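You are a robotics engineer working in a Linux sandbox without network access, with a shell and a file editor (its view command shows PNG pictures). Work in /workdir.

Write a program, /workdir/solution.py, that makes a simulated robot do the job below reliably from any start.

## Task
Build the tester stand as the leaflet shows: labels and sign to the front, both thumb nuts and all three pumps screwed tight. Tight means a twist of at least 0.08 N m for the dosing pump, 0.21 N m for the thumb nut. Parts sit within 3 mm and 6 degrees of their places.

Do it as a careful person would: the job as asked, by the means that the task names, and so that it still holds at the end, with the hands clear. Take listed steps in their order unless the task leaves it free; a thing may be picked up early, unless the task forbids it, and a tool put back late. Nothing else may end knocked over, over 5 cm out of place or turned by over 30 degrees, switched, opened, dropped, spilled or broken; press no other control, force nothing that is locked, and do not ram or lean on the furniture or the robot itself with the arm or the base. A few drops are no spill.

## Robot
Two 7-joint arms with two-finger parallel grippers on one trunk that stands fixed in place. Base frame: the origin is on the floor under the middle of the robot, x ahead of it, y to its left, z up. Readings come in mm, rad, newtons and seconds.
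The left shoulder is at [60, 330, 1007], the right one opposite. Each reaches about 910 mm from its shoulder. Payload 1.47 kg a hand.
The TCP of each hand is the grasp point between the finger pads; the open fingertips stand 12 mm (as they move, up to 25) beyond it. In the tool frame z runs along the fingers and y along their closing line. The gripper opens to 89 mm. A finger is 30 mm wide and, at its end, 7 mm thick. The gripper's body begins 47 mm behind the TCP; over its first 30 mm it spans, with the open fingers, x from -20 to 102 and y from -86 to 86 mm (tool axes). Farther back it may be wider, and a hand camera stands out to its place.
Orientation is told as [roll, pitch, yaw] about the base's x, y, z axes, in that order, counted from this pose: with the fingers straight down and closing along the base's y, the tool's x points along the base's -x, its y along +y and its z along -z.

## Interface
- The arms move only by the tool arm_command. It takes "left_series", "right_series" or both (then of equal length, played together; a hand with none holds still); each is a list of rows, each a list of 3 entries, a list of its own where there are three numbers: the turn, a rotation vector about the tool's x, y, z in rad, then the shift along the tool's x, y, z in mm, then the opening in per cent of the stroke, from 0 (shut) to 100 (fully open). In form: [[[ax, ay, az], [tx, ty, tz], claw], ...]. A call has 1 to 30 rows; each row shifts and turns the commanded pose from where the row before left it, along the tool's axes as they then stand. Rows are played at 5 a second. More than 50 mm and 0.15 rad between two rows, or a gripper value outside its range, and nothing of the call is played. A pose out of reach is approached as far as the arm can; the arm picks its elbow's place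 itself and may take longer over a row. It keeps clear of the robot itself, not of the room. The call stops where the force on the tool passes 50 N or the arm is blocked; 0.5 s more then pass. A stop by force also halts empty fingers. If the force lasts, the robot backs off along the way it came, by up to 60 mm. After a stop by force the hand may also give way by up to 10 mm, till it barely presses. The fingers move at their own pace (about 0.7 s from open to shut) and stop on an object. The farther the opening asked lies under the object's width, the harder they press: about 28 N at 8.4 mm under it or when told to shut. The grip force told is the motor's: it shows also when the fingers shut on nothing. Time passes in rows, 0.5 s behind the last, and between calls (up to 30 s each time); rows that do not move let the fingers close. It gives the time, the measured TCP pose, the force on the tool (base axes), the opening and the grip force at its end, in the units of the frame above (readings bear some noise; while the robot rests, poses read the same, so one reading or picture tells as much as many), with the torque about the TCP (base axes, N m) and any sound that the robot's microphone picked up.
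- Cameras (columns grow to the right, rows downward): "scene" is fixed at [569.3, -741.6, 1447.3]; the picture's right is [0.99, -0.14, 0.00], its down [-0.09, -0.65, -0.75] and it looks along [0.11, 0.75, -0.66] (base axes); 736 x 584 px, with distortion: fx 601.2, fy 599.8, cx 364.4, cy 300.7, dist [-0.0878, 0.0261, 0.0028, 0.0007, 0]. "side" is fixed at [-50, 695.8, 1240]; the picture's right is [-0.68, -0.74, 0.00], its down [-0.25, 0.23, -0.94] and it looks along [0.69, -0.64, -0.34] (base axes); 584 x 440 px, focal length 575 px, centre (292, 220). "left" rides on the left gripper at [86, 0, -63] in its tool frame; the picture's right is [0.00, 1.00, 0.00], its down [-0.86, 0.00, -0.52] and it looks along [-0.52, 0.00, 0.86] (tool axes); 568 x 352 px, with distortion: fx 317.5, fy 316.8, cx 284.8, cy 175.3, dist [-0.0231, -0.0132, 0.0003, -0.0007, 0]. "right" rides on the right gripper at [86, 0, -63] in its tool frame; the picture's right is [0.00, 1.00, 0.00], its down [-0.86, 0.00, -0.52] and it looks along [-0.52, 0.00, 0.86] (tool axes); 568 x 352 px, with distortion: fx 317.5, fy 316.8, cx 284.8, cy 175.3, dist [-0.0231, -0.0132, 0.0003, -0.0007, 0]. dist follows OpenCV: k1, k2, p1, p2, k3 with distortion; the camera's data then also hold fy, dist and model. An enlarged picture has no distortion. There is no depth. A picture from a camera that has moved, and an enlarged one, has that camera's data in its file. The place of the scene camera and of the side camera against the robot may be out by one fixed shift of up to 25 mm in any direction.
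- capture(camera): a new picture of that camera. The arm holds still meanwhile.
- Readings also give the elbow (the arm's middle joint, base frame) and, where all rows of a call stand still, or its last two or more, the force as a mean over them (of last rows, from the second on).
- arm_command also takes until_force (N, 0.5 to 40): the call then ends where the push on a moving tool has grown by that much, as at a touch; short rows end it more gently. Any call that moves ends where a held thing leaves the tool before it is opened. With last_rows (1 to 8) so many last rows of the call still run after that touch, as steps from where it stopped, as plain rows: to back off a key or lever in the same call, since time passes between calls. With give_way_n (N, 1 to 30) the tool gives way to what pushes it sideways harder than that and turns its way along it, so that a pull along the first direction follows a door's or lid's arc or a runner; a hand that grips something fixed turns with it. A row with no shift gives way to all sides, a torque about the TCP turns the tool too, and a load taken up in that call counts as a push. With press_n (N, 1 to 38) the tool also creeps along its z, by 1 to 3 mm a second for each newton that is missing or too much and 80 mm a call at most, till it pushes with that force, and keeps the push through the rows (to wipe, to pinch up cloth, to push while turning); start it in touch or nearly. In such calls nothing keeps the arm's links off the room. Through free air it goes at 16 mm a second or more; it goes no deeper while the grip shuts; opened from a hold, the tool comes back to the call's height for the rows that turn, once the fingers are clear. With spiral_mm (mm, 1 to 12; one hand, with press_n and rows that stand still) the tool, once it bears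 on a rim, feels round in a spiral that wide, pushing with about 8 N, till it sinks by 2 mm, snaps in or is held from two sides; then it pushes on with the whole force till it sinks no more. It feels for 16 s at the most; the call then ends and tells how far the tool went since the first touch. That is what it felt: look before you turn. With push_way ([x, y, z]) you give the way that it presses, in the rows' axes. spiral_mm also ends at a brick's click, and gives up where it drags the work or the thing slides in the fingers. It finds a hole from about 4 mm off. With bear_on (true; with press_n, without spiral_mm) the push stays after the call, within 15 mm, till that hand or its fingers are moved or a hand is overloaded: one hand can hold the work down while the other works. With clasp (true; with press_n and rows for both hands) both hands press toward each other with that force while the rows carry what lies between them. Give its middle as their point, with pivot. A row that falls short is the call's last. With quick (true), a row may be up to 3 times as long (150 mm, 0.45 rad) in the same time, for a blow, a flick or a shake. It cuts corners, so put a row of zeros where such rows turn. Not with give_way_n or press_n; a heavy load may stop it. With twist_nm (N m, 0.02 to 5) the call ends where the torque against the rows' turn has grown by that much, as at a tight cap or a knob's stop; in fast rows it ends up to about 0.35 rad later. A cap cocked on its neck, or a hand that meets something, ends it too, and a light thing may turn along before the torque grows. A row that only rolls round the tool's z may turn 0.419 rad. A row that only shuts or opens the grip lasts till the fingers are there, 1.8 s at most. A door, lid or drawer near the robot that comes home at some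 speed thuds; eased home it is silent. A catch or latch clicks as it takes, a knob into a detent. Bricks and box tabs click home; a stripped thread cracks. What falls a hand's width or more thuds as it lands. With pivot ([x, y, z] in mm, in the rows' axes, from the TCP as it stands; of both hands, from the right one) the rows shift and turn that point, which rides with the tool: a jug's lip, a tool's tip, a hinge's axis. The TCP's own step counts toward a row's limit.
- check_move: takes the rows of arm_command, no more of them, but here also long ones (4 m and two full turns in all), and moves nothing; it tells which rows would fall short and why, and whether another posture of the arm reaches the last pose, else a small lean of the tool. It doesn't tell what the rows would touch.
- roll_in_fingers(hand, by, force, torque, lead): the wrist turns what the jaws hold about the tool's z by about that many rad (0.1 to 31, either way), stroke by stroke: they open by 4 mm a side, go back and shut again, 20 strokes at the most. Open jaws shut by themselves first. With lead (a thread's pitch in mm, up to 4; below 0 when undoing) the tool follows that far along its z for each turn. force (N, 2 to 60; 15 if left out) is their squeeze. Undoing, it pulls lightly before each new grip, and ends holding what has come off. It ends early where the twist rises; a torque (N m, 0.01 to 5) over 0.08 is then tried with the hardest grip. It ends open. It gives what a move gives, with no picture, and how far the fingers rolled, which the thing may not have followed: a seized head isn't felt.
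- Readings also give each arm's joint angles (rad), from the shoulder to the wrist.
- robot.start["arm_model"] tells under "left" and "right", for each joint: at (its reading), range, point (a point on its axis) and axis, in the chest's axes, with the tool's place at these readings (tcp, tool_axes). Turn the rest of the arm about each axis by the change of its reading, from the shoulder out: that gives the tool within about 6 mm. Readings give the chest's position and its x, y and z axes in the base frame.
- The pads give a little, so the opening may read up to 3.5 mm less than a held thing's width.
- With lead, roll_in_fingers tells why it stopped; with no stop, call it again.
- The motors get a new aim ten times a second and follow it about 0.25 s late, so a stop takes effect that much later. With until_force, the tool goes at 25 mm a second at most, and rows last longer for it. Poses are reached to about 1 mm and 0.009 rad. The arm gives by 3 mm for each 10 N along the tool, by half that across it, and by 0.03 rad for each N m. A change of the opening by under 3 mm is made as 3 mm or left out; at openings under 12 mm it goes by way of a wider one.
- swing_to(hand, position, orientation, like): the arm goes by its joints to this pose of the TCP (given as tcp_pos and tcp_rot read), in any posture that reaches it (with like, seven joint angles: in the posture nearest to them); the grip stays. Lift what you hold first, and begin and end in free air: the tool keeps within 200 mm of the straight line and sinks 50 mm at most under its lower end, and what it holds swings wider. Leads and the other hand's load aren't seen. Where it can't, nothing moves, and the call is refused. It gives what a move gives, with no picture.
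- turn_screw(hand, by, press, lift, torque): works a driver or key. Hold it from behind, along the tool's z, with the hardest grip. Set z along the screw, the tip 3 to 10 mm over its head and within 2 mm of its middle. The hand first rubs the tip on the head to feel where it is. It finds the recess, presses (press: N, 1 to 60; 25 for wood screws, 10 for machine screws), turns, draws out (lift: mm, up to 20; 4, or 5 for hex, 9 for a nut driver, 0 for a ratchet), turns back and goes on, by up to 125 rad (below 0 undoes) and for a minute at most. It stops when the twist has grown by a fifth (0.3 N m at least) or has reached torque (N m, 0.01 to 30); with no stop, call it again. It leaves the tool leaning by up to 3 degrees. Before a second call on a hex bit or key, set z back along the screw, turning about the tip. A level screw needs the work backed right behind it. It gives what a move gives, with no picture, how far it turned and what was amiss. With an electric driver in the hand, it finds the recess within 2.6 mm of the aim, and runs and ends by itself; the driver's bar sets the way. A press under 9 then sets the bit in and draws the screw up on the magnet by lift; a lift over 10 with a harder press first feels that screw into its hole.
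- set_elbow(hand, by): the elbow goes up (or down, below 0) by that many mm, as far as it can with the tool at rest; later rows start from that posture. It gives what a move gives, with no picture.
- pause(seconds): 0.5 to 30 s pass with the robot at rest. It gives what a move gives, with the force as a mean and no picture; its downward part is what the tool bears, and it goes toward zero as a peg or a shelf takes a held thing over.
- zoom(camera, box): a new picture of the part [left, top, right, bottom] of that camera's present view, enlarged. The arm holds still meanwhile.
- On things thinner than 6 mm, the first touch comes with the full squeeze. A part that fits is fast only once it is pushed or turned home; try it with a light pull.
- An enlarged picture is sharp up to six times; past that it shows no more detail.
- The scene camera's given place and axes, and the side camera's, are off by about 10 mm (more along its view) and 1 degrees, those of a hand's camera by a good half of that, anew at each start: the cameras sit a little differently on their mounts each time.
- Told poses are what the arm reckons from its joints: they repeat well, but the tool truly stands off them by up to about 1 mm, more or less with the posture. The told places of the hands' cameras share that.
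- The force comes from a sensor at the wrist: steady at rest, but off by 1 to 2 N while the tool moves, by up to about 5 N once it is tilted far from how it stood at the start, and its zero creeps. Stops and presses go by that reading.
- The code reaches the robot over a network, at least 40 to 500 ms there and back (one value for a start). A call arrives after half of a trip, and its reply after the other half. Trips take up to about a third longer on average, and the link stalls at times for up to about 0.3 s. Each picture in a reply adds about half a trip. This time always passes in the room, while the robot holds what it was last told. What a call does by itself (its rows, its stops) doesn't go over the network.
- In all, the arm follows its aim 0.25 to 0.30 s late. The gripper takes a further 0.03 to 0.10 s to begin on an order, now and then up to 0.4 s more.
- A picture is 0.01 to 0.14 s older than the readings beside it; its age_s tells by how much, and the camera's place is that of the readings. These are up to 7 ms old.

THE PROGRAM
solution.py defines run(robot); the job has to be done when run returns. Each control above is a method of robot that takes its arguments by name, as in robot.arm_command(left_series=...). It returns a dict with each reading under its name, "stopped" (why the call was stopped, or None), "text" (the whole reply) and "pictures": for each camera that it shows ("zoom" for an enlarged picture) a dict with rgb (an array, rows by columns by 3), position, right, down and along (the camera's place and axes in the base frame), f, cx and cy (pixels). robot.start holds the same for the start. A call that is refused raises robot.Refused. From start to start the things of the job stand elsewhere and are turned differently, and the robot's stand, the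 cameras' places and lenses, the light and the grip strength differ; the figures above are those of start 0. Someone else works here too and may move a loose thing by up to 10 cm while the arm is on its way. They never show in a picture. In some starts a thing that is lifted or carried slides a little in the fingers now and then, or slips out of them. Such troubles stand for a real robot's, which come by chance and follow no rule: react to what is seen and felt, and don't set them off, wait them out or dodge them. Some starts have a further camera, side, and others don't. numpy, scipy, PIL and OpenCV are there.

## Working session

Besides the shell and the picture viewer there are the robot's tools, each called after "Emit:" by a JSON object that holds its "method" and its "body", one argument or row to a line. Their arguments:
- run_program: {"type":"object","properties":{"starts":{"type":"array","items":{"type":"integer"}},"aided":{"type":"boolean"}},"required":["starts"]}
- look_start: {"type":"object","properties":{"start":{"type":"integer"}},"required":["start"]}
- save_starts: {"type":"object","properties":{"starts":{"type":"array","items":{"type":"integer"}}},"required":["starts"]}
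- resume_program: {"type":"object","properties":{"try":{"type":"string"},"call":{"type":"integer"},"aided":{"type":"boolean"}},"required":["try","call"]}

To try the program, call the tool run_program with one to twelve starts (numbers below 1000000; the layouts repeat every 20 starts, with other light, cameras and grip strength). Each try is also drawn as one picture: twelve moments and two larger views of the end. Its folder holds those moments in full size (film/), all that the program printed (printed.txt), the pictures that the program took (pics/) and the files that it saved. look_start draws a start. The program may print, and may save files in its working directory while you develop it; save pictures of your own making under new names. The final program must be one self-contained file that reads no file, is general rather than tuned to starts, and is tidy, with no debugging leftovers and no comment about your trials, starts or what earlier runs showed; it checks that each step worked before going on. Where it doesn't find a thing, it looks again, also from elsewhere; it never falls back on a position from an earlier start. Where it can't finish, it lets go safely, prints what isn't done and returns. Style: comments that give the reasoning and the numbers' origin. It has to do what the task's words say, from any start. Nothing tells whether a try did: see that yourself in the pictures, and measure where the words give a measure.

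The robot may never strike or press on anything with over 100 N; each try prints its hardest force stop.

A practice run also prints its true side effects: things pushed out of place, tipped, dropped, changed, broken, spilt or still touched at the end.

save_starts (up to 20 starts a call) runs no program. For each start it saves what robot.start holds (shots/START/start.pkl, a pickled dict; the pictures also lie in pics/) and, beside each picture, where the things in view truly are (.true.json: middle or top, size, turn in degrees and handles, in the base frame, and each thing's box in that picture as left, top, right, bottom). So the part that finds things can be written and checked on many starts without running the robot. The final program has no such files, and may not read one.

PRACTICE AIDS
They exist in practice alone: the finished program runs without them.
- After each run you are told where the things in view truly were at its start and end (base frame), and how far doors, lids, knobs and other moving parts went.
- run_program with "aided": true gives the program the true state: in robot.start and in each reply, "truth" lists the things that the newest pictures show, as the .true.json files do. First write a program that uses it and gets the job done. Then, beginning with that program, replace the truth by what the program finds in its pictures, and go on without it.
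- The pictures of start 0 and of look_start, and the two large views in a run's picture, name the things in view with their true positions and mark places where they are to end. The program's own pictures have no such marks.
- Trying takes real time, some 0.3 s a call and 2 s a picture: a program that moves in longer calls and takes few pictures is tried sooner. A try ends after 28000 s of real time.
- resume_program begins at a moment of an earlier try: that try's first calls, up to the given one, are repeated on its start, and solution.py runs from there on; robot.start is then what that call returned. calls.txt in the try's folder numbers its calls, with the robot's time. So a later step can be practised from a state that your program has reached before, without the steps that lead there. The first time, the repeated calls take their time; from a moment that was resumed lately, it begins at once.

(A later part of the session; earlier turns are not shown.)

```bash
cd /workdir; wc -l src/*; cat dev/final.sh; diff -r src dev/old/src_081 && echo same; cat src/c_parts.py
```

```text
   107 src/a_geom.py
   387 src/b_vision.py
   301 src/c_parts.py
   218 src/d_arm.py
   344 src/e_find.py
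   291 src/f_scene.py
   630 src/g_job.py
  2278 total
#!/bin/bash
cd /workdir; cat src/*.py | grep -vP '^\s*note\(' > solution.py; python3 -c "import solution" && wc -l solution.py; grep -n "note(" solution.py
same


# --------------------------------------------------------------------------------------------
# The parts. Sizes (mm) are measured on the kit. A model has its origin in the middle of the
# face that it stands on; in the finished stand all models have x to the back and z up.
# --------------------------------------------------------------------------------------------

# Tones are logarithms, so that a change of light or a colour cast shifts the bench's tone and a
# part's by the same amount. The 10 grey levels that are added keep the grain of dark areas small.

def ratio(rgb, over, under):
    return np.log((rgb[..., over] + 10) / (rgb[..., under] + 10))


def dark(rgb):
    return -np.log(rgb.mean(-1) + 10)


def white(rgb):
    return np.log(rgb[..., 2] + 10)


def cool(rgb):
    return ratio(rgb, 2, 0)


def bluish(rgb):
    return ratio(rgb, 2, 1)


def green(rgb):
    return ratio(rgb, 1, 0)


def orange(rgb):
    return ratio(rgb, 0, 1)


def yellow(rgb):
    return ratio(rgb, 1, 2) - 2 * np.maximum(np.abs(ratio(rgb, 0, 1) - 0.2) - 0.25, 0)


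def tip_reach(width):
    """How far the fingertips stand beyond the TCP. They swing on links of 55 mm: 12 open, 24 shut."""
    return 12 + math.sqrt(55 ** 2 - (35.5 - (88.8 - width) / 2) ** 2) - math.sqrt(55 ** 2 - 35.5 ** 2)


def dip(lean):
    """How far the lower corner of a leaning fingertip, 30 mm wide, lies under its middle."""
    return 15 * math.sin(math.radians(abs(lean)))


def finger_solids(width):
    """Pads, fingers, their backs and the knuckles, in the tool's frame."""
    tip, solids = tip_reach(width), []
    for s in (1, -1):
        y = width / 2 + 0.17
        solids += [Box((-15.6, 13), (s * y, s * (y + 2)), (tip - 36, tip - 1.3)),
                   Box((-15, 15), (s * (y + 2), s * (y + 6.9)), (tip - 38, tip - 2.5)),
                   Box((-10, 10), (s * (y + 3), s * (y + 12)), (tip - 60, tip - 7), drawn=False),
                   Box((-17, 17), (s * (y + 2), s * (y + 20)), (tip - 75, tip - 36), drawn=False)]
    return solids


def walls(x, y, half_x, half_y, top, foot=12.0, thickness=3.5):
    """The four walls round a pocket."""
    xs, ys, zs = (x - half_x, x + half_x), (y - half_y, y + half_y), (foot, top)
    long = (ys[0] - thickness, ys[1] + thickness)
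    return [Box((xs[0] - thickness, xs[0]), long, zs, 0.6), Box((xs[1], xs[1] + thickness), long, zs, 0.6),
            Box(xs, (ys[0] - thickness, ys[0]), zs, 0.6), Box(xs, (ys[1], ys[1] + thickness), zs, 0.6)]


RECESS, ROW, SLOT = -41.2, 10.0, 57.1       # x of the base's recess, its row of pockets and posts, its slot
POCKETS = {"yellow": 72.0, "green": 0.0, "orange": -72.0}     # their y, in the leaflet's order of colours
STUDS = (-126.0, 126.0)
FLOOR, SHOULDER, STUD_TOP = 14.0, 96.0, 123.0       # heights of the pockets' floors, the plate's seat, the studs
NECK_TOP = 104.0        # a bottle's height


class Part(Thing):
    """A part of the kit, with what it takes to find and to handle it."""

    contrast = (0.0, 9.0)   # how far (from, to) its colour lies above the bench's in its tone
    period = 360            # degrees after which its outline repeats
    fixture = 0.0           # height above the bench at which it is laid out
    width = 0.0             # what the opening reads while it is held
    depth = 0.0             # how far it sinks into its seat, or into the fixture that it comes in
    rim = 6.0               # height above its seat of the lowest rim that it may catch on
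    play = 0.5              # degrees that it may lean while it sits there
    foot = (0, 0, 0)        # the point that enters the seat first
    sway = 2.5              # degrees that it may turn in the fingers; one picture can't tell for a small round part
    misses = 0              # how often it has missed its seat
    pushes = 0              # how often it has been pushed about for want of a grip
    lost = False            # it is not where its pose says
    home = None             # where it was laid out
    refit = 0               # steps (degrees) in which it can be put back into its fixture, if it can
    stances = [Pose()]      # how it may come to lie on a level top when it is dropped
    rests = [Pose()]        # how it may be put aside on the bench

    def __init__(self, *model, **options):
        super().__init__(*model, **options)
        self.body = surface([s for s in self.solids if s.own], 5.0)     # points all over what has its colour
        self.centre = self.body.mean(0)     # of its weight
        self.holds = self.grips(), self.odd_grips()
        self.failures = collections.Counter()       # for each hand and grip, how often it has come to nothing

    @property
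    def opening(self):
        """6 mm to either side: well over the cameras' error, and narrow enough between two bottles."""
        return self.width + 12

    def grip(self, tips, yaw, lean=0.0):
        """The tool's pose in the part's frame, from the point between the fingertips."""
        return Pose(tips, hand_axes(yaw, lean)) @ Pose((0, 0, -tip_reach(self.width)))

    def grips(self):
        """The usual grips, the best first."""
        return []

    def odd_grips(self):
        """Grips for when it lies so that none of those will do."""
        return []


class Thread(NamedTuple):
    """How a part is screwed on."""

    start: float        # mm above its seat at which the thread takes
    pitch: float
    tips: float         # mm above its seat at which the fingertips take it for each stroke
    facet: float        # degrees from its own yaw to where the pads lie flat on it
    symmetry: int       # degrees after which the fingers fit it again
    lift: float         # mm that the open hand has to rise to turn back
    pace: float         # degrees to a row
    span: float         # degrees to a stroke at most
    snug: float         # N m that end a stroke: above the reading's wavering of 0.1
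    enough: float       # N m that it has to hold: what the task asks, and 0.03 for the reading's error
    tight: float        # N m that it is brought to if the fingers don't slip first

    @property
    def length(self):
        """Degrees from where it takes to where it is tight."""
        return 360 * self.start / self.pitch


class Base(Part):
    contrast, period = (0.3, 9.0), 180

    def __init__(self):
        solids = [Box((-68, 68), (-145, 145), (3.3, 13.4), 1.0)]
        solids += walls(RECESS, 0, 18.7, 95.6, 20) + walls(SLOT, 0, 2.33, 80.2, 29.8)
        for y in POCKETS.values():
            solids += walls(ROW, y, 22.46, 22.46, 36)
        for y in STUDS:
            solids += [Rod(ROW, y, 7.8, (12, SHOULDER), drawn=False), Rod(ROW, y, 4, (SHOULDER, STUD_TOP), drawn=False)]
        super().__init__("base", solids, white, creases=True)


class Tray(Part):
    contrast, period, width, depth = (0.4, 9.0), 180, 2.7, 6.0

    def __init__(self):
        super().__init__("drip tray", [Box((-18, 18), (-95, 95), (0, 18), 2.0)], dark)
        self.bulk = walls(0, 0, 15.5, 92.5, 18, 0, 2.5) + [Box((-18, 18), (-95, 95), (0, 2.5))]

    def shade(self, rgb):
        """Its own shadow is darker than its rim (about 65 grey levels), but keeps the bench's warm hue."""
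        return dark(np.maximum(rgb, 75)) + 4 * cool(rgb)

    def grips(self):
        """By a long wall, with the tips just above the recess's rim: there is no room beside the tray.

        The grip is off the middle toward the camera, which then sees the tray's near end.
        """
        return [self.grip((x, y * side, 8 + dip(lean)), -90 * side, lean)
                for lean in (0, -15) for y in (32, 65) for x in (-17, 17) for side in (1, -1)]

    def odd_grips(self):
        return [self.grip((x, y, 6 + dip(lean)), yaw, lean)
                for y in (0, 32, -32, 65, -65) for lean in (0, -15, 15, -30) for x in (-17, 17) for yaw in (90, -90)]


class Bottle(Part):
    contrast, period, width, depth, rim = (0.55, 9.0), 90, 42.4, 22.0, 22.0
    rests = [Pose()] + [Pose((0, 0, 21.4), ry(90) @ rz(roll)) for roll in (0, 90, 180, 270)]
    stances = rests[:2]

    def __init__(self, colour, tone):
        self.label = Box((-21.45, -21.4), (-16.9, 16.9), (25.6, 70.9), own=0, drawn=False)
        solids = [Box((-21.4, 21.4), (-21.4, 21.4), (0, 81.3), 2.8), Rod(0, 0, 10.45, (80, NECK_TOP)),
                  Rod(0, 0, 7.5, (NECK_TOP, NECK_TOP + 0.05), own=0, drawn=False), self.label]
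        super().__init__(colour + " bottle", solids, tone)

    def grips(self):
        return [self.grip((0, 0, 58), yaw, lean) for lean in (-16, -28, 0) for yaw in (180, 90, 270, 0)]

    def odd_grips(self):
        """A hand that leans by half a right angle takes it lying and sets it down standing."""
        return [self.grip((0, 0, z), yaw, lean) for z in (50, 68, 32)
                for lean in (45, -45, 55, -55, 35, -35, 16, 70, -70, 90, -90, -115) for yaw in (180, 90, 270, 0)]


class Plate(Part):
    contrast, period, fixture, width, shiny = (0.13, 0.65), 180, 16.0, 48.1, True
    depth, rim, refit = STUD_TOP - SHOULDER, FLOOR + NECK_TOP - SHOULDER, 180

    def __init__(self):
        holes = [Rod(0, y, 12.7, (5, 5.05), own=0) for y in POCKETS.values()]
        holes += [Rod(0, y, 4.8, (5, 5.05), own=0) for y in STUDS]
        super().__init__("locking plate", [Box((-23.8, 23.8), (-139.9, 139.9), (0, 5), 0.3)] + holes, bluish)

    def grips(self):
        """In the middle, the tips' lower corner 3 mm above the board of its rest."""
        return [self.grip((0, 0, -9 + dip(lean)), yaw, lean) for lean in (-12, -16, -20) for yaw in (90, -90)]

    def odd_grips(self):
        """Flat on the bench, the pads get less than 3 mm of its edges, and only with an upright hand."""
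        tips = [(-7 + dip(lean), lean) for lean in (0, -12, 12, -24, 24, -36, 36, -50)] + [(-2, 0), (1.1, 0)]
        return [self.grip((0, side * y, z), yaw, lean) for y in (0, 35, 70, 105, 125) for side in (1, -1)[:1 + (y > 0)]
                for z, lean in tips for yaw in (90, -90)]


class Nut(Part):
    """Its thread takes with the hub down only."""

    contrast, period, width, depth, rim, sway, shiny = (0.45, 9.0), 0, 26.5, STUD_TOP - SHOULDER - 5, 14.0, 0.0, True
    thread = Thread(start=7.5, pitch=1.25, tips=6.5, facet=0.0, symmetry=45, lift=0.0, pace=20.0, span=360.0,
                    snug=0.2, enough=0.24, tight=0.3)
    flipped = Pose((0, 0, 17), rx(180))
    stances = [Pose(), flipped, Pose((0, 0, 13), ry(90))]
    # On its edge it has to be let go a little above the bench, as the fingers' corners stand out by 2 mm.
    rests = [Pose(), flipped] + [Pose((0, 0, 16.5), ry(90) @ rz(yaw)) for yaw in range(0, 360, 45)]

    def __init__(self, name):
        solids = [Rod(0, 0, 13.76, (5.2, 17)), Rod(0, 0, 7.5, (0, 5.2)),
                  Rod(0, 0, 3.75, (17, 17.05), own=0), Rod(0, 0, 3.75, (-0.05, 0), own=0)]
        super().__init__(name, solids, yellow, step=2.0)

    def grips(self):
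        return [self.grip((0, 0, 4.6), yaw) for yaw in (180, 150, 210, 120, 240, 90, 270, 60, 300, 30, 330)]

    def odd_grips(self):
        """From either end, with the pads' lower corner just short of its axis: they cover 6 mm of the rim there.

        At -55 degrees the hand can give it a quarter turn, so it is turned over in two moves.
        """
        def leaning(lean, short, height=2.2):
            aside = np.sign(lean) * (15 * math.cos(math.radians(lean)) - short)
            return self.grip((aside, 0, height + dip(lean)), 0, lean)

        grips = [end @ leaning(lean, short)
                 for lean in (0, -15, 15, -30, 30, -55) for end, short in ((Pose(), 6), (self.flipped, 2))]
        grips += [self.grip((4 * np.sign(lean), 0, 11), 0, lean) for lean in (-90, 90, -110, 70)]      # across its axis
        # In a hollow, flat or on its edge, by as much of it as stands out.
        grips += [end @ leaning(lean, 0, z) for lean in (0, -45) for end, z in ((Pose(), 9), (self.flipped, 4))]
        grips += [self.grip((-short * np.sign(lean), 0, 11), 0, lean)
                  for short in (2.5, 4, 5.3) for lean in (112, 102, -100, 90)]
        return [Pose(R=rz(yaw)) @ grip for grip in grips for yaw in range(0, 360, 45)]


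class Pump(Part):
    """Its origin is under the collar; the nozzle points along -x."""

    contrast, fixture, refit, width, depth, sway, foot = (0.5, 9.0), 92.0, 45, 31.0, 83.0, 0.0, (0, 0, -78)
    # The collar has a rib every 15 degrees. Taken on the crests, it rolls off them in the fingers.
    thread = Thread(start=6.0, pitch=3.0, tips=5.0, facet=7.5, symmetry=180, lift=50.0, pace=11.0, span=200.0,
                    snug=0.11, enough=0.11, tight=0.15)
    stances = [Pose((0, 0, 15.5), ry(90) @ rz(roll)) for roll in (115, -115, 60, -60, 0)]
    rests = stances[:2]     # lying, the nozzle on the bench

    def __init__(self, name):
        solids = [Rod(0, 0, 15.5, (0, 16), 1.0), Rod(0, 0, 4.8, (15, 27.7)), Rod(0, 0, 11.7, (26.7, 38), 1.5),
                  Box((-28.4, 0), (-3.8, 3.8), (32, 38), 1.0),
                  Rod(0, 0, 5.5, (-18, 0), own=0, drawn=False), Rod(0, 0, 2, (-78, 0), own=0, drawn=False)]
        super().__init__(name, solids, dark, step=2.0)
        self.centre = vec(-1, 0, 10)        # the dip tube balances the head

    def grips(self):
        """By the collar, the nozzle between the fingers, the tips' lower corner 2.5 mm above the rack."""
        return [self.grip((0, 0, 2.5 + dip(lean)), yaw + self.thread.facet, lean)
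                for lean in (-6, -12, -18, -24) for yaw in (180, 0)]

    def odd_grips(self):
        """Aslant or across the collar, just past its axis, wherever the nozzle leaves room for the fingers."""
        leans, yaws = (45, -45, 55, -55, 35, 70, -70, 90, -90, -115, 0, -20, 20), np.arange(0, 360, 7.5)
        grips = [self.grip((0, 0, 6), yaw, lean) @ Pose((0, 0, 2.5)) for lean in leans for yaw in yaws]
        nozzle, fingers = self.solids[3], surface(finger_solids(self.width), 3.0)
        return [grip for grip in grips if nozzle.distance(grip(fingers)).min() > 1.0]


class Sign(Part):
    contrast, period, fixture, width, depth, play = (0.5, 9.0), 180, 6.0, 4.2, 22.0, 1.4
    foot = (0, -80, 0)      # the corner under the grip
    rests = []

    def __init__(self):
        super().__init__("sign", [Box((-2, 2), (-80, 80), (0, 190), 0.5)], bluish)

    def grips(self):
        """By the top edge. The hand leans along the edge, or the slot would be out of the arm's reach."""
        return [self.grip((0, -63, 166), 90, -50)]
```

```bash
cd /workdir; sed -n 1,420p src/g_job.py
```

```text
# --------------------------------------------------------------------------------------------
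# The job
# --------------------------------------------------------------------------------------------

TRIES = 10
FIT = 2.2               # mm by which the opening may miss a held part's width; a nut's corners make 1.6
SHORT = 3.0             # mm by which a part may miss its seat: the task's limit
APPROACH = 70.0         # height above a grip at which the tips clear the part and the camera has it in the middle


class Job(Scene):
    def __init__(self, robot):
        super().__init__(robot)
        self.flaws = []         # what is amiss but doesn't hold up the later steps

    # Choosing hand and grip

    def room(self, part, hand, grip, place):
        """The gap (mm) that a hand has when it comes down to this grip with the part at `place`.

        It is 0 if the arm can't get there or can't lift the part out of its seat.
        """
        tool, foot = place @ grip, grip.inv(part.foot)
        if tool.R[2, 2] > -0.4:     # not from above
            return 0.0
        if not (hand.manages(tool, part.play, foot) and hand.manages(tool.up(part.depth + 5), 3.5, foot)):
            return 0.0
        return self.clearances(hand, [tool.drawn(h) for h in (0, 25, 50)], part.opening, part, loaded=False).min()

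    def spots(self, part):
        """Poses in which a part can be put aside: on its fixture, or where the bench's front has most room."""
        others, body = [t for t in self.things() if t is not part], surface(part.solids, 8.0)
        points = at_height(grid((20, 20), (460, 20)) + vec(FRONT + 70, 0), self.bench)
        merits = np.min([t.distance(points + 10 * EZ) for t in others], 0).clip(0, 100)
        merits -= 0.05 * np.linalg.norm(points - part.place().p, axis=1)
        spots = [part.home @ Pose(R=rz(yaw)) for yaw in range(0, 360, part.refit)] if part.refit else []
        for _ in range(4):
            point = points[merits.argmax()]
            merits[np.linalg.norm(points - point, axis=1) < 110] = -np.inf
            for rest in part.rests:
                for yaw in range(0, 360, 45):
                    spot = Pose(point, rz(yaw)) @ rest.shifted(-rest(part.middle) * vec(1, 1, 0))
                    if spot(body)[:, 0].min() > FRONT + 15 and min(t.distance(spot(body)).min() for t in others) > 15:
                        spots.append(spot)
        return spots

    def plan(self, part, goals):
        """The next move on the shortest way to a goal: a hand, a grip, and the goal or a spot on the way; or None."""
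        start = part.place()
        hands = sorted(self.hands, key=lambda h: np.linalg.norm(h.shoulder - start.p))
        usual, odd = ([(hand, grip) for grip in grips for hand in hands if part.failures[hand, grip] < 2]
                      for grips in part.holds)
        room = functools.lru_cache(maxsize=None)(lambda hold, place: self.room(part, *hold, place))

        def choices():
            """The ways to hold it where it is, in groups from the best to the worst."""
            if part.holder in self.hands:
                yield [(part.holder, part.pose.inv)]
                return
            for holds in (usual, odd):
                for gap in (5.0, 1.5, 0.8):
                    yield [hold for hold in holds if room(hold, start) > gap]

        places, spots = goals, None
        while places:
            for holds in choices():
                for place in places:
                    for hold in holds:
                        if room(hold, place) > 0.8:
                            return *hold, place
            onward = [hold for hold in usual + odd if any(room(hold, place) > 0.8 for place in places)]
            spots = self.spots(part) if spots is None else [spot for spot in spots if spot not in places]
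            places = [spot for spot in spots if any(room(hold, spot) > 1.5 for hold in onward)]
        return None

    def reach_in(self, part, point, ways):
        """Bring shut fingers over a point from which one of these ways is free. Gives hand, pose there and way."""
        for way, lean, yaw, hand in itertools.product(ways, (0, -20, 20, -40), range(0, 360, 45), self.hands):
            tool = Pose(point, hand_axes(yaw, lean)) @ Pose((0, 0, -tip_reach(0)))
            poses = [tool.up(APPROACH)] + [tool.shifted(share * way) for share in np.linspace(0, 1, 5)]
            if all(map(hand.reaches, poses)) and self.clearances(hand, poses, 0, part).min() > 2:
                note("push", hand.name, tool, way)
                hand.opening = 0.0
                self.travel(hand, tool.up(APPROACH))
                return hand, tool, way
        raise Trouble("no hand can bring the %s from where it is to its place" % part.name)

    def drag(self, part):
        """Draw a part 50 mm toward the most room. The pads, set on its top, grip it better than the bench does."""
        others, body = [t for t in self.things() if t is not part], part.place()(part.body)
        centre = body.mean(0)
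        top = vec(*centre[:2], body[np.linalg.norm((body - centre)[:, :2], axis=1) < 12, 2].max())

        def gaps(points):
            return np.min([t.distance(points) for t in others], 0)

        def free(way):
            swept = body + 2 * EZ + np.linspace(0.2, 1, 9)[:, None, None] * way
            return (centre + way)[0] > FRONT + 45 and gaps(swept).min() > -0.5

        ways = [rz(yaw) @ EX * 50 for yaw in range(0, 360, 15)]
        ways.sort(key=lambda way: -gaps(at_height((body + way)[:, :2], self.bench + 8)).clip(None, 40).mean())
        hand, tool, way = self.reach_in(part, top, filter(free, ways))
        if hand.feel(tool.up(-6)):
            hand.go(hand.pose.shifted(way), step=5.0, press_n=5.0, push_way=(hand.pose.R.T @ -EZ).tolist())
        hand.move(hand.pose.up(APPROACH), step=20.0)

    def tip_over(self, tray):
        """Push a tray that lies on its side over onto its bottom, by the upper rim of its open side."""
        def sharpest_step(pose):
            """In tone, across the face: 0.05 to a mm on the bottom, 0.3 inside, where the floor meets a wall."""
            face, (x, y, _) = pose(at_height(grid((12, 1), (80, 2)), tray.hi[2])), -pose.R[:, 2]
            for shot in self.view(face.mean(0), math.degrees(math.atan2(y, x)), 45, 230):
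                return np.abs(np.diff(np.median(sample(dark(shot.rgb), shot.project(face)).reshape(25, -1), 1))).max()
            return 0.15

        tray.pose = max(tray.pose, tray.pose @ Pose(2 * tray.middle, ry(180)), key=sharpest_step)
        # From where the fingers clear it however they are turned, till the rim has gone 25 mm: it falls after 12.
        way = unit(tray.pose.R[:, 2] * vec(-1, -1, 0))
        hand, tool, way = self.reach_in(tray, tray.pose((0, 0, tray.hi[2])) + 11 * EZ - 22 * way, [40 * way])
        if not hand.feel(tool):
            hand.feel(tool.shifted(way))
        hand.move(hand.pose.up(APPROACH), step=20.0)

    def dislodge(self, part):
        """Push a part that no grip fits, as it lies, to where one may."""
        part.pushes += 1
        if part.pushes > TRIES or not part.rests:       # without rests, it is too wide to be taken off the bench anyway
            raise Hopeless("the fingers can't get at the %s as it lies" % part.name)
        part.failures.clear()
        try:
            (self.tip_over if part is self.tray and part.pose.tilt > 60 else self.drag)(part)
        finally:
            part.lost = True

    def fetch(self, part, seats, above=0.0):
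        """Get the part into a hand that can take it to a seat, setting it down first if need be. Gives that seat."""
        goals = [self.base.pose @ seat.up(above) for seat in seats]
        for _ in range(5):
            if part.lost:
                self.locate(part)
            move = self.plan(part, goals)
            if move is None and part.holder in self.hands:      # it can't be put down either, so it goes in leaning
                return seats[0]
            if move is None:
                self.dislodge(part)
                continue
            hand, grip, place = move
            note("plan", part.name, hand.name, "grip", grip, "tool", part.place() @ grip, "to", place, place @ grip)
            if part.holder is not hand:
                try:
                    self.pick(part, hand, grip)
                except Trouble:
                    part.failures[hand, grip] += 1
                    raise
            if place in goals:
                return seats[goals.index(place)]
            self.set_down(part, place)
        raise Trouble("the %s does not get any nearer to its place" % part.name)

    # Taking up and setting down

    def pick(self, part, hand, grip):
        part.holder, part.pose = None, part.place()
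        hand.opening = STROKE       # out of the camera's way
        self.travel(hand, (part.pose @ grip).drawn(APPROACH))
        # It may have been moved since it was last seen.
        turns = np.linspace(-18, 18, 13) if part.period or part.pose.tilt > 45 else (0,)
        shots, others = [hand.look()], self.things()
        if not recognised(shots, part, others, self.bench, home_in(shots, part, part.pose, turns, others, span=4.5)):
            part.lost = True
            raise Trouble("the %s is not where it was" % part.name)
        tool = part.pose @ grip
        hand.set_opening(part.opening)
        hand.move(tool.drawn(APPROACH - 15))
        if hand.feel(tool):
            part.lost = True
            raise Trouble("the fingers met something above the %s" % part.name)
        self.take_hold(hand, part, grip)
        if hand.feel(tool.up(part.depth + 8), 12.0):        # the stand would move at 15 N
            self.let_go(part, None, part.place())
            raise Trouble("the %s does not come free" % part.name)

    def take_hold(self, hand, part, grip):
        hand.idle = hand.moment[2]
        hand.set_opening(part.width - 12)       # 8.4 mm under the width gives the full squeeze
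        if abs(hand.width - part.width) > FIT:
            part.lost = True
            raise Trouble("the fingers shut to %.1f mm on the %s" % (hand.width, part.name))
        hand.load, part.holder, part.pose = part, hand, grip.inv

    def align(self, shots):
        """Fit the stand to the first shot and the others to the stand: each arm errs by up to 1 mm with its posture."""
        def fitted():
            frees = [Free(self.base, "pose", (1.5, 1.5, 0.5, 0, 0, 0.4))]
            frees += [Free(shot, "tool", (1.5, 1.5, 1.5, 0.2, 0.2, 0.2)) for shot in shots[1:]]
            return agreement(fit(list(itertools.product(shots, self.stand())), frees, self.things(), (4, 2, 2)))

        if not shots:
            raise Trouble("no hand gets to where it sees the stand")
        # A leaning hand may look past it.
        shots = [shot for shot in shots if in_view(shot, self.base, [])[1].mean() > 0.05]
        if not shots or fitted() > SURE:
            return
        # It is loose on the bench and may have been pushed, by up to 10 cm.
        near, kept = fitted(), self.base.pose
        turned = [Pose(kept.p, rz(yaw) @ kept.R) for yaw in np.linspace(-30, 30, 21)]
        search(shots, self.base, turned, grid((105, 3), (105, 3), (0, 1)), self.things(), blur=2.5)
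        home_in(shots, self.base, self.base.pose, np.linspace(-2, 2, 5), self.things(), span=4.5)
        if fitted() < max(near + 0.1, SURE):
            self.base.pose = kept
            if near < 0.8 * SURE:
                raise Trouble("the stand can't be made out")

    def sight(self, part, closely):
        """Measure how a held part sits in the fingers, against the stand.

        The pads fix all but its slide and its turn between them. Its own hand's picture tells little of
        depth, so in doubt the other hand looks too, and the part is searched for in case it has slid far.
        """
        hand, held, others = part.holder, part.pose, self.things()
        shots, spread = [hand.look()], (2, 0.2, 1.5, 0, part.sway, 0)
        self.align(shots)
        if not closely and refine(shots, part, others, spread, (8, 4, 2, 2)) > 0.75:
            return
        part.pose = held
        for yaw, slope, distance in ((20, 60, 290), (20, 72, 340), (50, 50, 340), (50, 35, 400)):
            if len(shots) == 1:
                shots += self.view(part.place()(part.middle) - EZ * part.depth / 2, yaw * hand.side, slope, distance)
        self.park(self.other(hand))
        self.align(shots)
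        spread = (2, 0.3, 2, 0.2, max(part.sway, 1.0), 0.2)
        best, kept = refine(shots, part, others, spread, (5, 3, 2, 2)), part.pose
        # A little first, then as far as the pads, 36 mm long, can keep it. The wider search has to fit clearly better.
        for stages in (((14, 12, 1.5),), ((48, 36, 3.0), (4, 4.5, 1.5))):
            part.pose = held
            for angle, slide, step in stages:
                leans = [Pose(R=ry(lean)) @ part.pose for lean in grid((angle, step * 4 / 3))[:, 0]]
                search(shots, part, leans, grid((slide, step), (0, 1), (slide, step)), others, blur=0.85 * step)
            share = refine(shots, part, others, spread)
            if share > best + 0.08 and recognised(shots, part, others, self.bench, share):
                best, kept = share, part.pose
        part.pose = kept
        if best < SURE:
            part.pose, part.misses = held, part.misses + 1
            raise Trouble("the %s does not look as it should in the fingers" % part.name)
        if np.linalg.norm(kept(part.corners) - held(part.corners), axis=1).max() > 12:      # too far for the plan
            raise Trouble("the %s has slid in the fingers" % part.name)

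    def let_go(self, part, holder, pose, rise=APPROACH):
        hand = part.holder
        hand.set_opening(part.opening)
        hand.load, part.holder, part.pose = None, holder, pose
        if isinstance(part, Pump) and hand.pose.tilt > 30:      # its nozzle may stand out above a finger
            hand.move(hand.pose @ Pose((0, 0, -30)), step=10.0)
        if rise:
            hand.move(hand.pose.drawn(rise), step=20.0)

    def set_down(self, part, spot):
        """Stand a held part on a spot. It may tip or roll when it is let go, so it has to be looked for afterwards."""
        tool, at_home = spot @ part.pose.inv, np.allclose(spot.p, part.home.p)
        self.travel(part.holder, tool.up(25 + part.depth * at_home))
        if at_home:
            self.lower(part, self.base.pose.inv @ spot, tool.up(-5))
        else:
            part.holder.feel(tool.up(-5))
        self.let_go(part, None, spot)
        part.lost = True

    def put_aside(self, part):
        """Put a held part back into its fixture, or else wherever there is room."""
        spots = self.spots(part) or [part.home]
        self.set_down(part, max(spots, key=lambda spot: min(self.room(part, part.holder, part.pose.inv, spot), 1.5)))

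    def height(self, part, seat):
        """How far a held part's foot is above where it is when the part sits in a seat."""
        return (part.place()(part.foot) - (self.base.pose @ seat)(part.foot))[2]

    def lower(self, part, seat, tool):
        """Bring a held part down into a seat, the tool toward this pose, and make sure that it has got there."""
        hand = part.holder
        hand.feel(tool)
        if self.height(part, seat) > part.rim / 2:      # it bears on a rim: the seats have 1 mm of play at most
            note("spiral", part.name, round(self.height(part, seat), 1))
            hand.press(6.0, spiral_mm=3.0)
        short = self.height(part, seat)
        note("short", part.name, round(short, 1))
        if short > part.rim / 2:
            part.misses += 1
            raise Trouble("the %s stopped %.1f mm above its seat" % (part.name, short))

    def insert(self, part, seats, above=0.0):
        """Fetch a part and lower it into one of the seats, or onto a thread that takes `above` it. Gives the seat."""
        if part.holder in self.hands and part.misses % 3 == 2:      # this grip has failed twice: take a new one
            part.misses += 1
            self.put_aside(part)
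        seat = self.fetch(part, seats, above)
        hand = part.holder

        def tool(height):
            return (self.base.pose @ seat @ part.pose.inv).up(above + height)

        self.travel(hand, tool(part.depth + 30))        # high enough for a part that has slid down in the fingers
        self.sight(part, closely=part.misses > 0)
        hand.settle(tool(part.depth + 3))
        self.lower(part, seat.up(above), tool(-3))
        return seat

    def recover(self, part):
        """After trouble: bring the hands up into free air, and note whether the part is still held."""
        for hand in self.hands:
            if hand not in self.parked:
                hand.check_load()
                if not hand.load and hand.opening < part.opening:
                    hand.set_opening(part.opening)
                if hand.pose(hand.foot())[2] < self.bench + 170:
                    hand.go(hand.pose.up(part.depth + 10) if hand.load else hand.pose.drawn(APPROACH), step=15.0)
                hand.check_load()

    def persist(self, part, step, *arguments):
        """Do a step of the leaflet, looking afresh and trying again when something goes wrong."""
        for _ in range(TRIES):
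            try:
                return step(part, *arguments)
            except Trouble as trouble:
                print("trouble:", trouble)
                self.recover(part)
        raise Hopeless("the %s could not be fitted" % part.name)

    def put_in(self, part, seats):
        seat = self.insert(part, seats)
        self.let_go(part, self.base, seat)
        self.check(part)

    def check(self, part):
        """Look at a part that has been let go, in doubt from more sides. It has to be where it was put."""
        seat, shots = part.pose, []
        for yaw in (0, 40, -40):
            shots += self.view(part.place()(part.middle), yaw, 55, 260)
            self.align(shots)
            others, spread = self.things(), (1.5, 1.5, 3, 2, part.play, 4 * (part.period > 0))
            part.lost = not recognised(shots, part, others, self.bench, refine(shots, part, others, spread, (5, 3, 2)))
            seen, part.pose = part.place(), seat
            off = np.linalg.norm((seen(part.middle) - part.place()(part.middle))[:2])
            rise = (seen(part.corners) - part.place()(part.corners))[:, 2].max()
            note("check", part.name, part.lost, round(off, 1), round(rise, 1), part.place().inv @ seen)
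            if not part.lost and max(off, rise) < SHORT:
                break
        else:
            part.holder, part.pose = None, seen
            raise Trouble("the %s is not in its seat" % part.name)
        if isinstance(part, Bottle):
            part.holder, part.pose = None, part.place()
            self.read_label(part, shots)
            if abs(wrap(part.pose.yaw - self.base.pose.yaw)) > 45:
                raise Trouble("the label of the %s is not to the front" % part.name)
            part.holder, part.pose = self.base, seat

    # Screwing

    def arc(self, hand, part, tool):
        """The widest span of the last joint (from, to) over which the open hand can turn round a part."""
        rolls = np.linspace(-ROLL_LIMIT + 3, ROLL_LIMIT - 3, 34)
        poses = [hand.eased(Pose(tool.p, rz(roll - hand.roll(tool)) @ tool.R)) for roll in rolls]
        free = np.r_[False, self.clearances(hand, poses, part.opening, part, loaded=False) > 1.0, False]
        changes = np.flatnonzero(np.diff(free)).reshape(-1, 2)
        if not len(changes):
            raise Trouble("there is no room to turn the %s" % part.name)
        first, end = max(changes, key=lambda c: c[1] - c[0])
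        return rolls[first + (first > 0)], rolls[end - 1 - (end < len(rolls))]

    def take_straight(self, hand, part, seat, roll):
        """Take a part on its thread along its axis, with the last joint as near under `roll` as the part allows."""
        thread = part.thread

        def tool():
            any_way = Pose((self.base.pose @ seat).p) @ part.grip((0, 0, thread.tips), part.place().yaw + thread.facet)
            back = thread.symmetry * math.floor((roll - hand.roll(any_way)) / thread.symmetry)
            return Pose(any_way.p, rz(back) @ any_way.R)

        hand.opening = part.opening
        if np.linalg.norm((hand.pose(hand.foot()) - tool().p)[:2]) < 5 and hand.pose.tilt < 5:
            hand.twist(hand.roll(hand.pose) - hand.roll(tool()), 23.0)
        else:
            self.travel(hand, tool().up(APPROACH))
            self.align([hand.look()])
        if thread.lift:
            hand.move(tool().up(thread.lift - 5))
            if hand.feel(tool()):
                raise Trouble("the fingers met something above the %s" % part.name)
        else:
            hand.move(tool())
        self.take_hold(hand, part, part.place().inv @ hand.pose)

    def screwing_hand(self, part, seat):
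        tool = Pose((self.base.pose @ seat).p) @ part.grip((0, 0, part.thread.tips), 180)
        hand = min(self.hands, key=lambda h: (h.load is not part, h.stretch(tool) + 3 * (h in self.parked)))
        return hand, *self.arc(hand, part, tool)

    def nozzle(self, pump):
        """Measure the yaw of a pump on its bottle.

        It is black against black when seen end on, or from behind with the tray beyond it. A yaw far from
        where the hand has left it needs a second view.
        """
        put, shots, side = pump.pose, [], -1 if pump.pose.p[1] > 0 else 1
        for way in sorted((75 * side, -75 * side, 0), key=lambda way: abs(wrap(way - put.yaw, 180)) < 40):
            shots += self.view(pump.place()((0, 0, 34)), way, 45, 180)
            if shots:
                self.align(shots)
                share = home_in(shots, pump, put, np.arange(-180, 180, 4), self.things(), span=1.5)
                yaw, pump.pose = pump.pose.yaw, put
                note("nozzle", round(yaw, 1), round(share, 2))
                if share > SURE and (abs(wrap(yaw - put.yaw)) < 15 or len(shots) > 1):
                    pump.pose = Pose(put.p, rz(yaw))
                    return yaw
        raise Trouble("the nozzle of the %s can't be made out" % pump.name)
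```

```bash
cd /workdir; sed -n 420,640p src/g_job.py
```

```text
    def leave_on_thread(self, part, seat, height, rise):
        self.let_go(part, self.base, Pose(seat.up(height).p, rz(part.place().yaw - self.base.pose.yaw)), rise)

    def face_front(self, pump, seat):
        """Turn a loose pump on its neck till the nozzle points to the front: it comes tight after two full turns."""
        thread, (hand, low, high) = pump.thread, self.screwing_hand(pump, seat)
        for _ in range(4):
            yaw = self.nozzle(pump) - 1.5       # tightening takes it that much farther
            if abs(yaw) < 3:
                return
            self.take_straight(hand, pump, seat, min((yaw + thread.symmetry) / 2, high))
            down, roll = hand.pose, hand.roll(hand.pose)
            fast = hand.feel(down.up(4), 6.0)       # lifted, or its thread would take while it is turned
            if not fast:
                hand.twist(np.clip(yaw, roll - high, roll - low), thread.pace)
            self.lower(pump, seat.up(thread.start), Pose(down.p, hand.pose.R))
            self.leave_on_thread(pump, seat, thread.start, APPROACH)
            if fast:
                return

    def unscrew(self, pump, seat):
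        """Undo a pump, and an eighth of a turn more, so that it rests loose on its neck."""
        thread, (hand, low, high) = pump.thread, self.screwing_hand(pump, seat)
        left = thread.length + 45
        while left > 1:
            self.take_straight(hand, pump, seat, low + thread.symmetry)
            stroke = min(left, thread.span, high - hand.roll(hand.pose))
            hand.twist(-stroke, thread.pace, press_n=2.0)       # the light push makes the hand follow it up
            left -= stroke
            self.leave_on_thread(pump, seat, thread.start * max(1 - left / thread.length, 0), thread.lift)

    def stroke(self, hand, thread, end, first):
        """Turn a held part till the last joint is at `end`, pressing lightly. True once it is tight."""
        wait = 4 * first        # the thread takes only under a push, which has to build up
        while hand.roll(hand.pose) > end + 5:
            stopped = hand.twist(hand.roll(hand.pose) - end, thread.pace, wait, press_n=4.0, twist_nm=thread.snug)
            wait = 0
            if stopped and "torque grew" not in stopped:
                raise Trouble("the %s hand stopped: %s" % (hand.name, stopped))
            if stopped:
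                # The stop may be a jolt. A tight thread keeps up its torque through further small steps.
                torques = [0.0, 0.0]
                while len(torques) < 10 and torques[-2] < thread.tight and hand.roll(hand.pose) > end - 3:
                    hand.twist(2.3, 2.3)
                    torques = sorted(torques + [hand.moment[2] - hand.idle])
                if torques[-2] > thread.enough:
                    return True
        return False

    def screw(self, part, seat):
        """Screw a part tight that sits on its thread, held or not, and let go of it."""
        thread, (hand, low, high) = part.thread, self.screwing_hand(part, seat)
        turned = 0.0
        while turned < 1.6 * thread.length:
            if not hand.load:
                self.take_straight(hand, part, seat, high + 2)
            before, tight = hand.roll(hand.pose), False
            try:
                if not turned:
                    hand.press(4.0)
                tight = self.stroke(hand, thread, max(low, before - thread.span), first=not turned)
            finally:        # whatever happens, the hand must not rise with it: it would lift the stand
                turned += before - hand.roll(hand.pose)
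                rest = 0.0 if tight else thread.start * max(1 - turned / thread.length, 0)
                note("stroke", part.name, self.base.pose.inv @ part.place(), round(turned), tight)
                self.leave_on_thread(part, seat, rest, APPROACH if tight else thread.lift)
            if tight:
                note("TIGHT", part.name, "turned", round(turned), "yaw", round(part.pose.yaw))
                return self.check(part)
        part.holder, part.pose, part.lost = None, part.place(), True        # it isn't on its thread: look how it lies
        raise Trouble("the %s does not come tight" % part.name)

    def fit_nut(self, nut, seats):
        if nut.holder is not self.base:     # else an earlier try got it onto its thread
            seat = self.insert(nut, seats, nut.thread.start)
            if nut.pose.tilt > 1.5:         # it has to be taken straight to be turned
                self.let_go(nut, self.base, seat.up(nut.thread.start))
        if nut.holder is self.base:
            self.check(nut)
        self.screw(nut, seats[0])

    def fit_pump(self, pump, seats):
        if pump.holder is not self.base:
            seat = self.insert(pump, seats, pump.thread.start)
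            self.let_go(pump, self.base, seat.up(pump.thread.start))
        self.check(pump)
        for tries_left in reversed(range(6)):
            self.face_front(pump, seats[0])
            self.screw(pump, seats[0])
            if abs(self.nozzle(pump)) < 5:      # the task's 6 degrees, less the measure's error
                return
            if tries_left:      # its thread took late
                self.unscrew(pump, seats[0])
        self.flaws.append("a pump's nozzle points %.0f degrees off the front" % abs(pump.pose.yaw))

    # The sign

    def slot_in(self, sign, seat):
        """The slot is only 0.6 mm wider and longer than the sign, so a corner goes in first and finds the end."""
        self.fetch(sign, [seat])
        hand = sign.holder

        def tool(x, y, height, lean):
            """With the corner this far from its place, and the bottom edge rising from it by `lean` degrees."""
            corner = Pose(sign.foot)
            return self.base.pose @ seat @ corner @ Pose((x, y, height), rx(lean)) @ corner.inv @ sign.pose.inv

        self.travel(hand, tool(0, 4, 32, 3))
        self.sight(sign, closely=True)
        for x in (0, 1.5, -1.5, 3, -3):
            hand.move(tool(x, 4, 20, 3), step=10.0)
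            if not hand.feel(tool(x, 4, 11, 3), 3.0):
                break
        else:
            raise Trouble("the corner of the sign does not find the slot")
        hand.move(tool(x, -1, 11, 3), step=2.0)
        hand.feel(tool(0, -1, -3, 1), 3.0)
        short = self.height(sign, seat)
        note("short", sign.name, x, round(short, 1))
        if short > SHORT:
            raise Trouble("the sign stopped %.1f mm above its seat" % short)
        self.let_go(sign, self.base, seat)

    def set_upright(self, sign, seat):
        """Nudge the sign upright. Where its foot has slid across the slot's play, it leans with its middle 5 mm off.

        A finger brings it to just short of upright, from where it sinks against the other wall. That may
        jolt its foot across again, so it is measured after each nudge.
        """
        sign.holder, sign.pose, gap = self.base, seat, 14.0      # leaning, its top is 10 mm off
        astride = self.base.pose @ seat @ sign.grip((0, 37, 171), 90, -50)
        hand = min(self.hands, key=lambda h: h.stretch(astride))
        hand.opening = 2 * gap + sign.width
        self.travel(hand, astride.up(40))
        hand.move(astride, step=10.0)
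        for short in (1.0, 1.5, 0.5, 0.0, 2.0, -0.5) * 3:       # varied by the arm's error
            hand.play([hand.pose] * 10)
            leans = [seat @ Pose(R=ry(lean)) for lean in np.linspace(-4, 4, 33)]
            off = standing_out(hand.look(), sign, leans)(sign.middle)[0] - seat.p[0]
            note("lean", round(off, 1))
            if abs(off) < SHORT - 1.2:      # the measure is good to about a millimetre
                break
            way = self.base.pose.R[:, 0] * -np.sign(off)
            hand.move(astride.shifted(way * (gap - short)), step=1.0)
            hand.move(astride, step=3.0)
        hand.move(astride.up(APPROACH), step=20.0)

    def locate_sign(self, sign):
        """Find the sign anew. On its edge it is too tall for the views that are aimed at the bench."""
        below = Pose((*sign.place().p[:2], self.bench + FLOOR))
        sign.holder, sign.pose, sign.lost = None, below, False
        shots = [shot for yaw in (25, -25) for shot in self.view(below(sign.middle), yaw, 60, 330)]
        top, others = Pose((0, 0, 140)), self.things()      # the stand may hide all but its top
        leans = [below @ top @ Pose(R=rx(along) @ ry(across)) @ top.inv for along, across in grid((12, 4), (20, 4))]
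        search(shots, sign, leans, grid((40, 4), (60, 4), (20, 4)), others, blur=3.4)
        share = refine(shots, sign, others, (4, 4, 4, 3, 3, 3), (8, 5, 3, 2, 2))
        if not recognised(shots, sign, others, self.bench, share):
            self.locate(sign)
        if sign.pose.R[0, 0] < 0:       # its outline is the same from behind, but so short a fall doesn't turn it round
            sign.pose = sign.pose @ Pose(R=rz(180))

    def fit_sign(self, sign, seat):
        if sign.lost:
            self.locate_sign(sign)
        off = (self.base.pose @ seat).inv @ sign.place()
        if sign.holder in self.hands or np.linalg.norm(off.p) > 2 * SHORT or off.tilt > 6:
            self.slot_in(sign, seat)
        self.set_upright(sign, seat)
        self.check(sign)

    def steps(self):
        """The leaflet's steps in their order: the part, what is done with it, and where."""
        yield self.tray, self.put_in, [Pose((RECESS, 0, FLOOR), rz(yaw)) for yaw in (0, 180)]
        # The nearest bottle first, so that none is carried over another.
        for colour in sorted(POCKETS, key=lambda c: np.linalg.norm(self.bottles[c].pose.p - self.base.pose.p)):
            yield self.bottles[colour], self.put_in, [Pose((ROW, POCKETS[colour], FLOOR))]
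        yield self.plate, self.put_in, [Pose((ROW, 0, SHOULDER), rz(yaw)) for yaw in (0, 180)]
        yaws = sorted(range(-180, 180, 30), key=abs)
        for nut, y in zip(sorted(self.nuts, key=lambda n: n.place().p[1]), STUDS):
            yield nut, self.fit_nut, [Pose((ROW, y, SHOULDER + 5), rz(yaw)) for yaw in yaws]
        for pump, y in zip(sorted(self.pumps, key=lambda p: p.place().p[1]), sorted(POCKETS.values())):
            yield pump, self.fit_pump, [Pose((ROW, y, FLOOR + NECK_TOP - 11), rz(yaw)) for yaw in yaws]
        yield self.sign, self.fit_sign, Pose((SLOT, 0, FLOOR))

    def withdraw(self):
        """Put aside what a hand still holds, and take both hands out of the way."""
        for hand in sorted(self.hands, key=lambda h: not h.load):
            try:
                if hand.load:
                    self.put_aside(hand.load)
                self.park(hand)
            except (Trouble, hand.robot.Refused) as trouble:
                print("the %s hand is not out of the way: %s" % (hand.name, trouble))


def run(robot):
    job, steps = Job(robot), None
    try:
        job.survey()
        steps = list(job.steps())
        while steps:
            job.persist(*steps[0])
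            steps.pop(0)
        print("All parts are in, but %s." % "; ".join(job.flaws) if job.flaws else "The stand is built.")
    except (Trouble, Hopeless, robot.Refused) as trouble:
        # Later steps build on earlier ones, so none is taken out of turn.
        left = ", ".join(step[0].name for step in steps) if steps else "every step"
        print("Given up: %s. Not done: %s." % (trouble, left))
    finally:
        job.withdraw()
```

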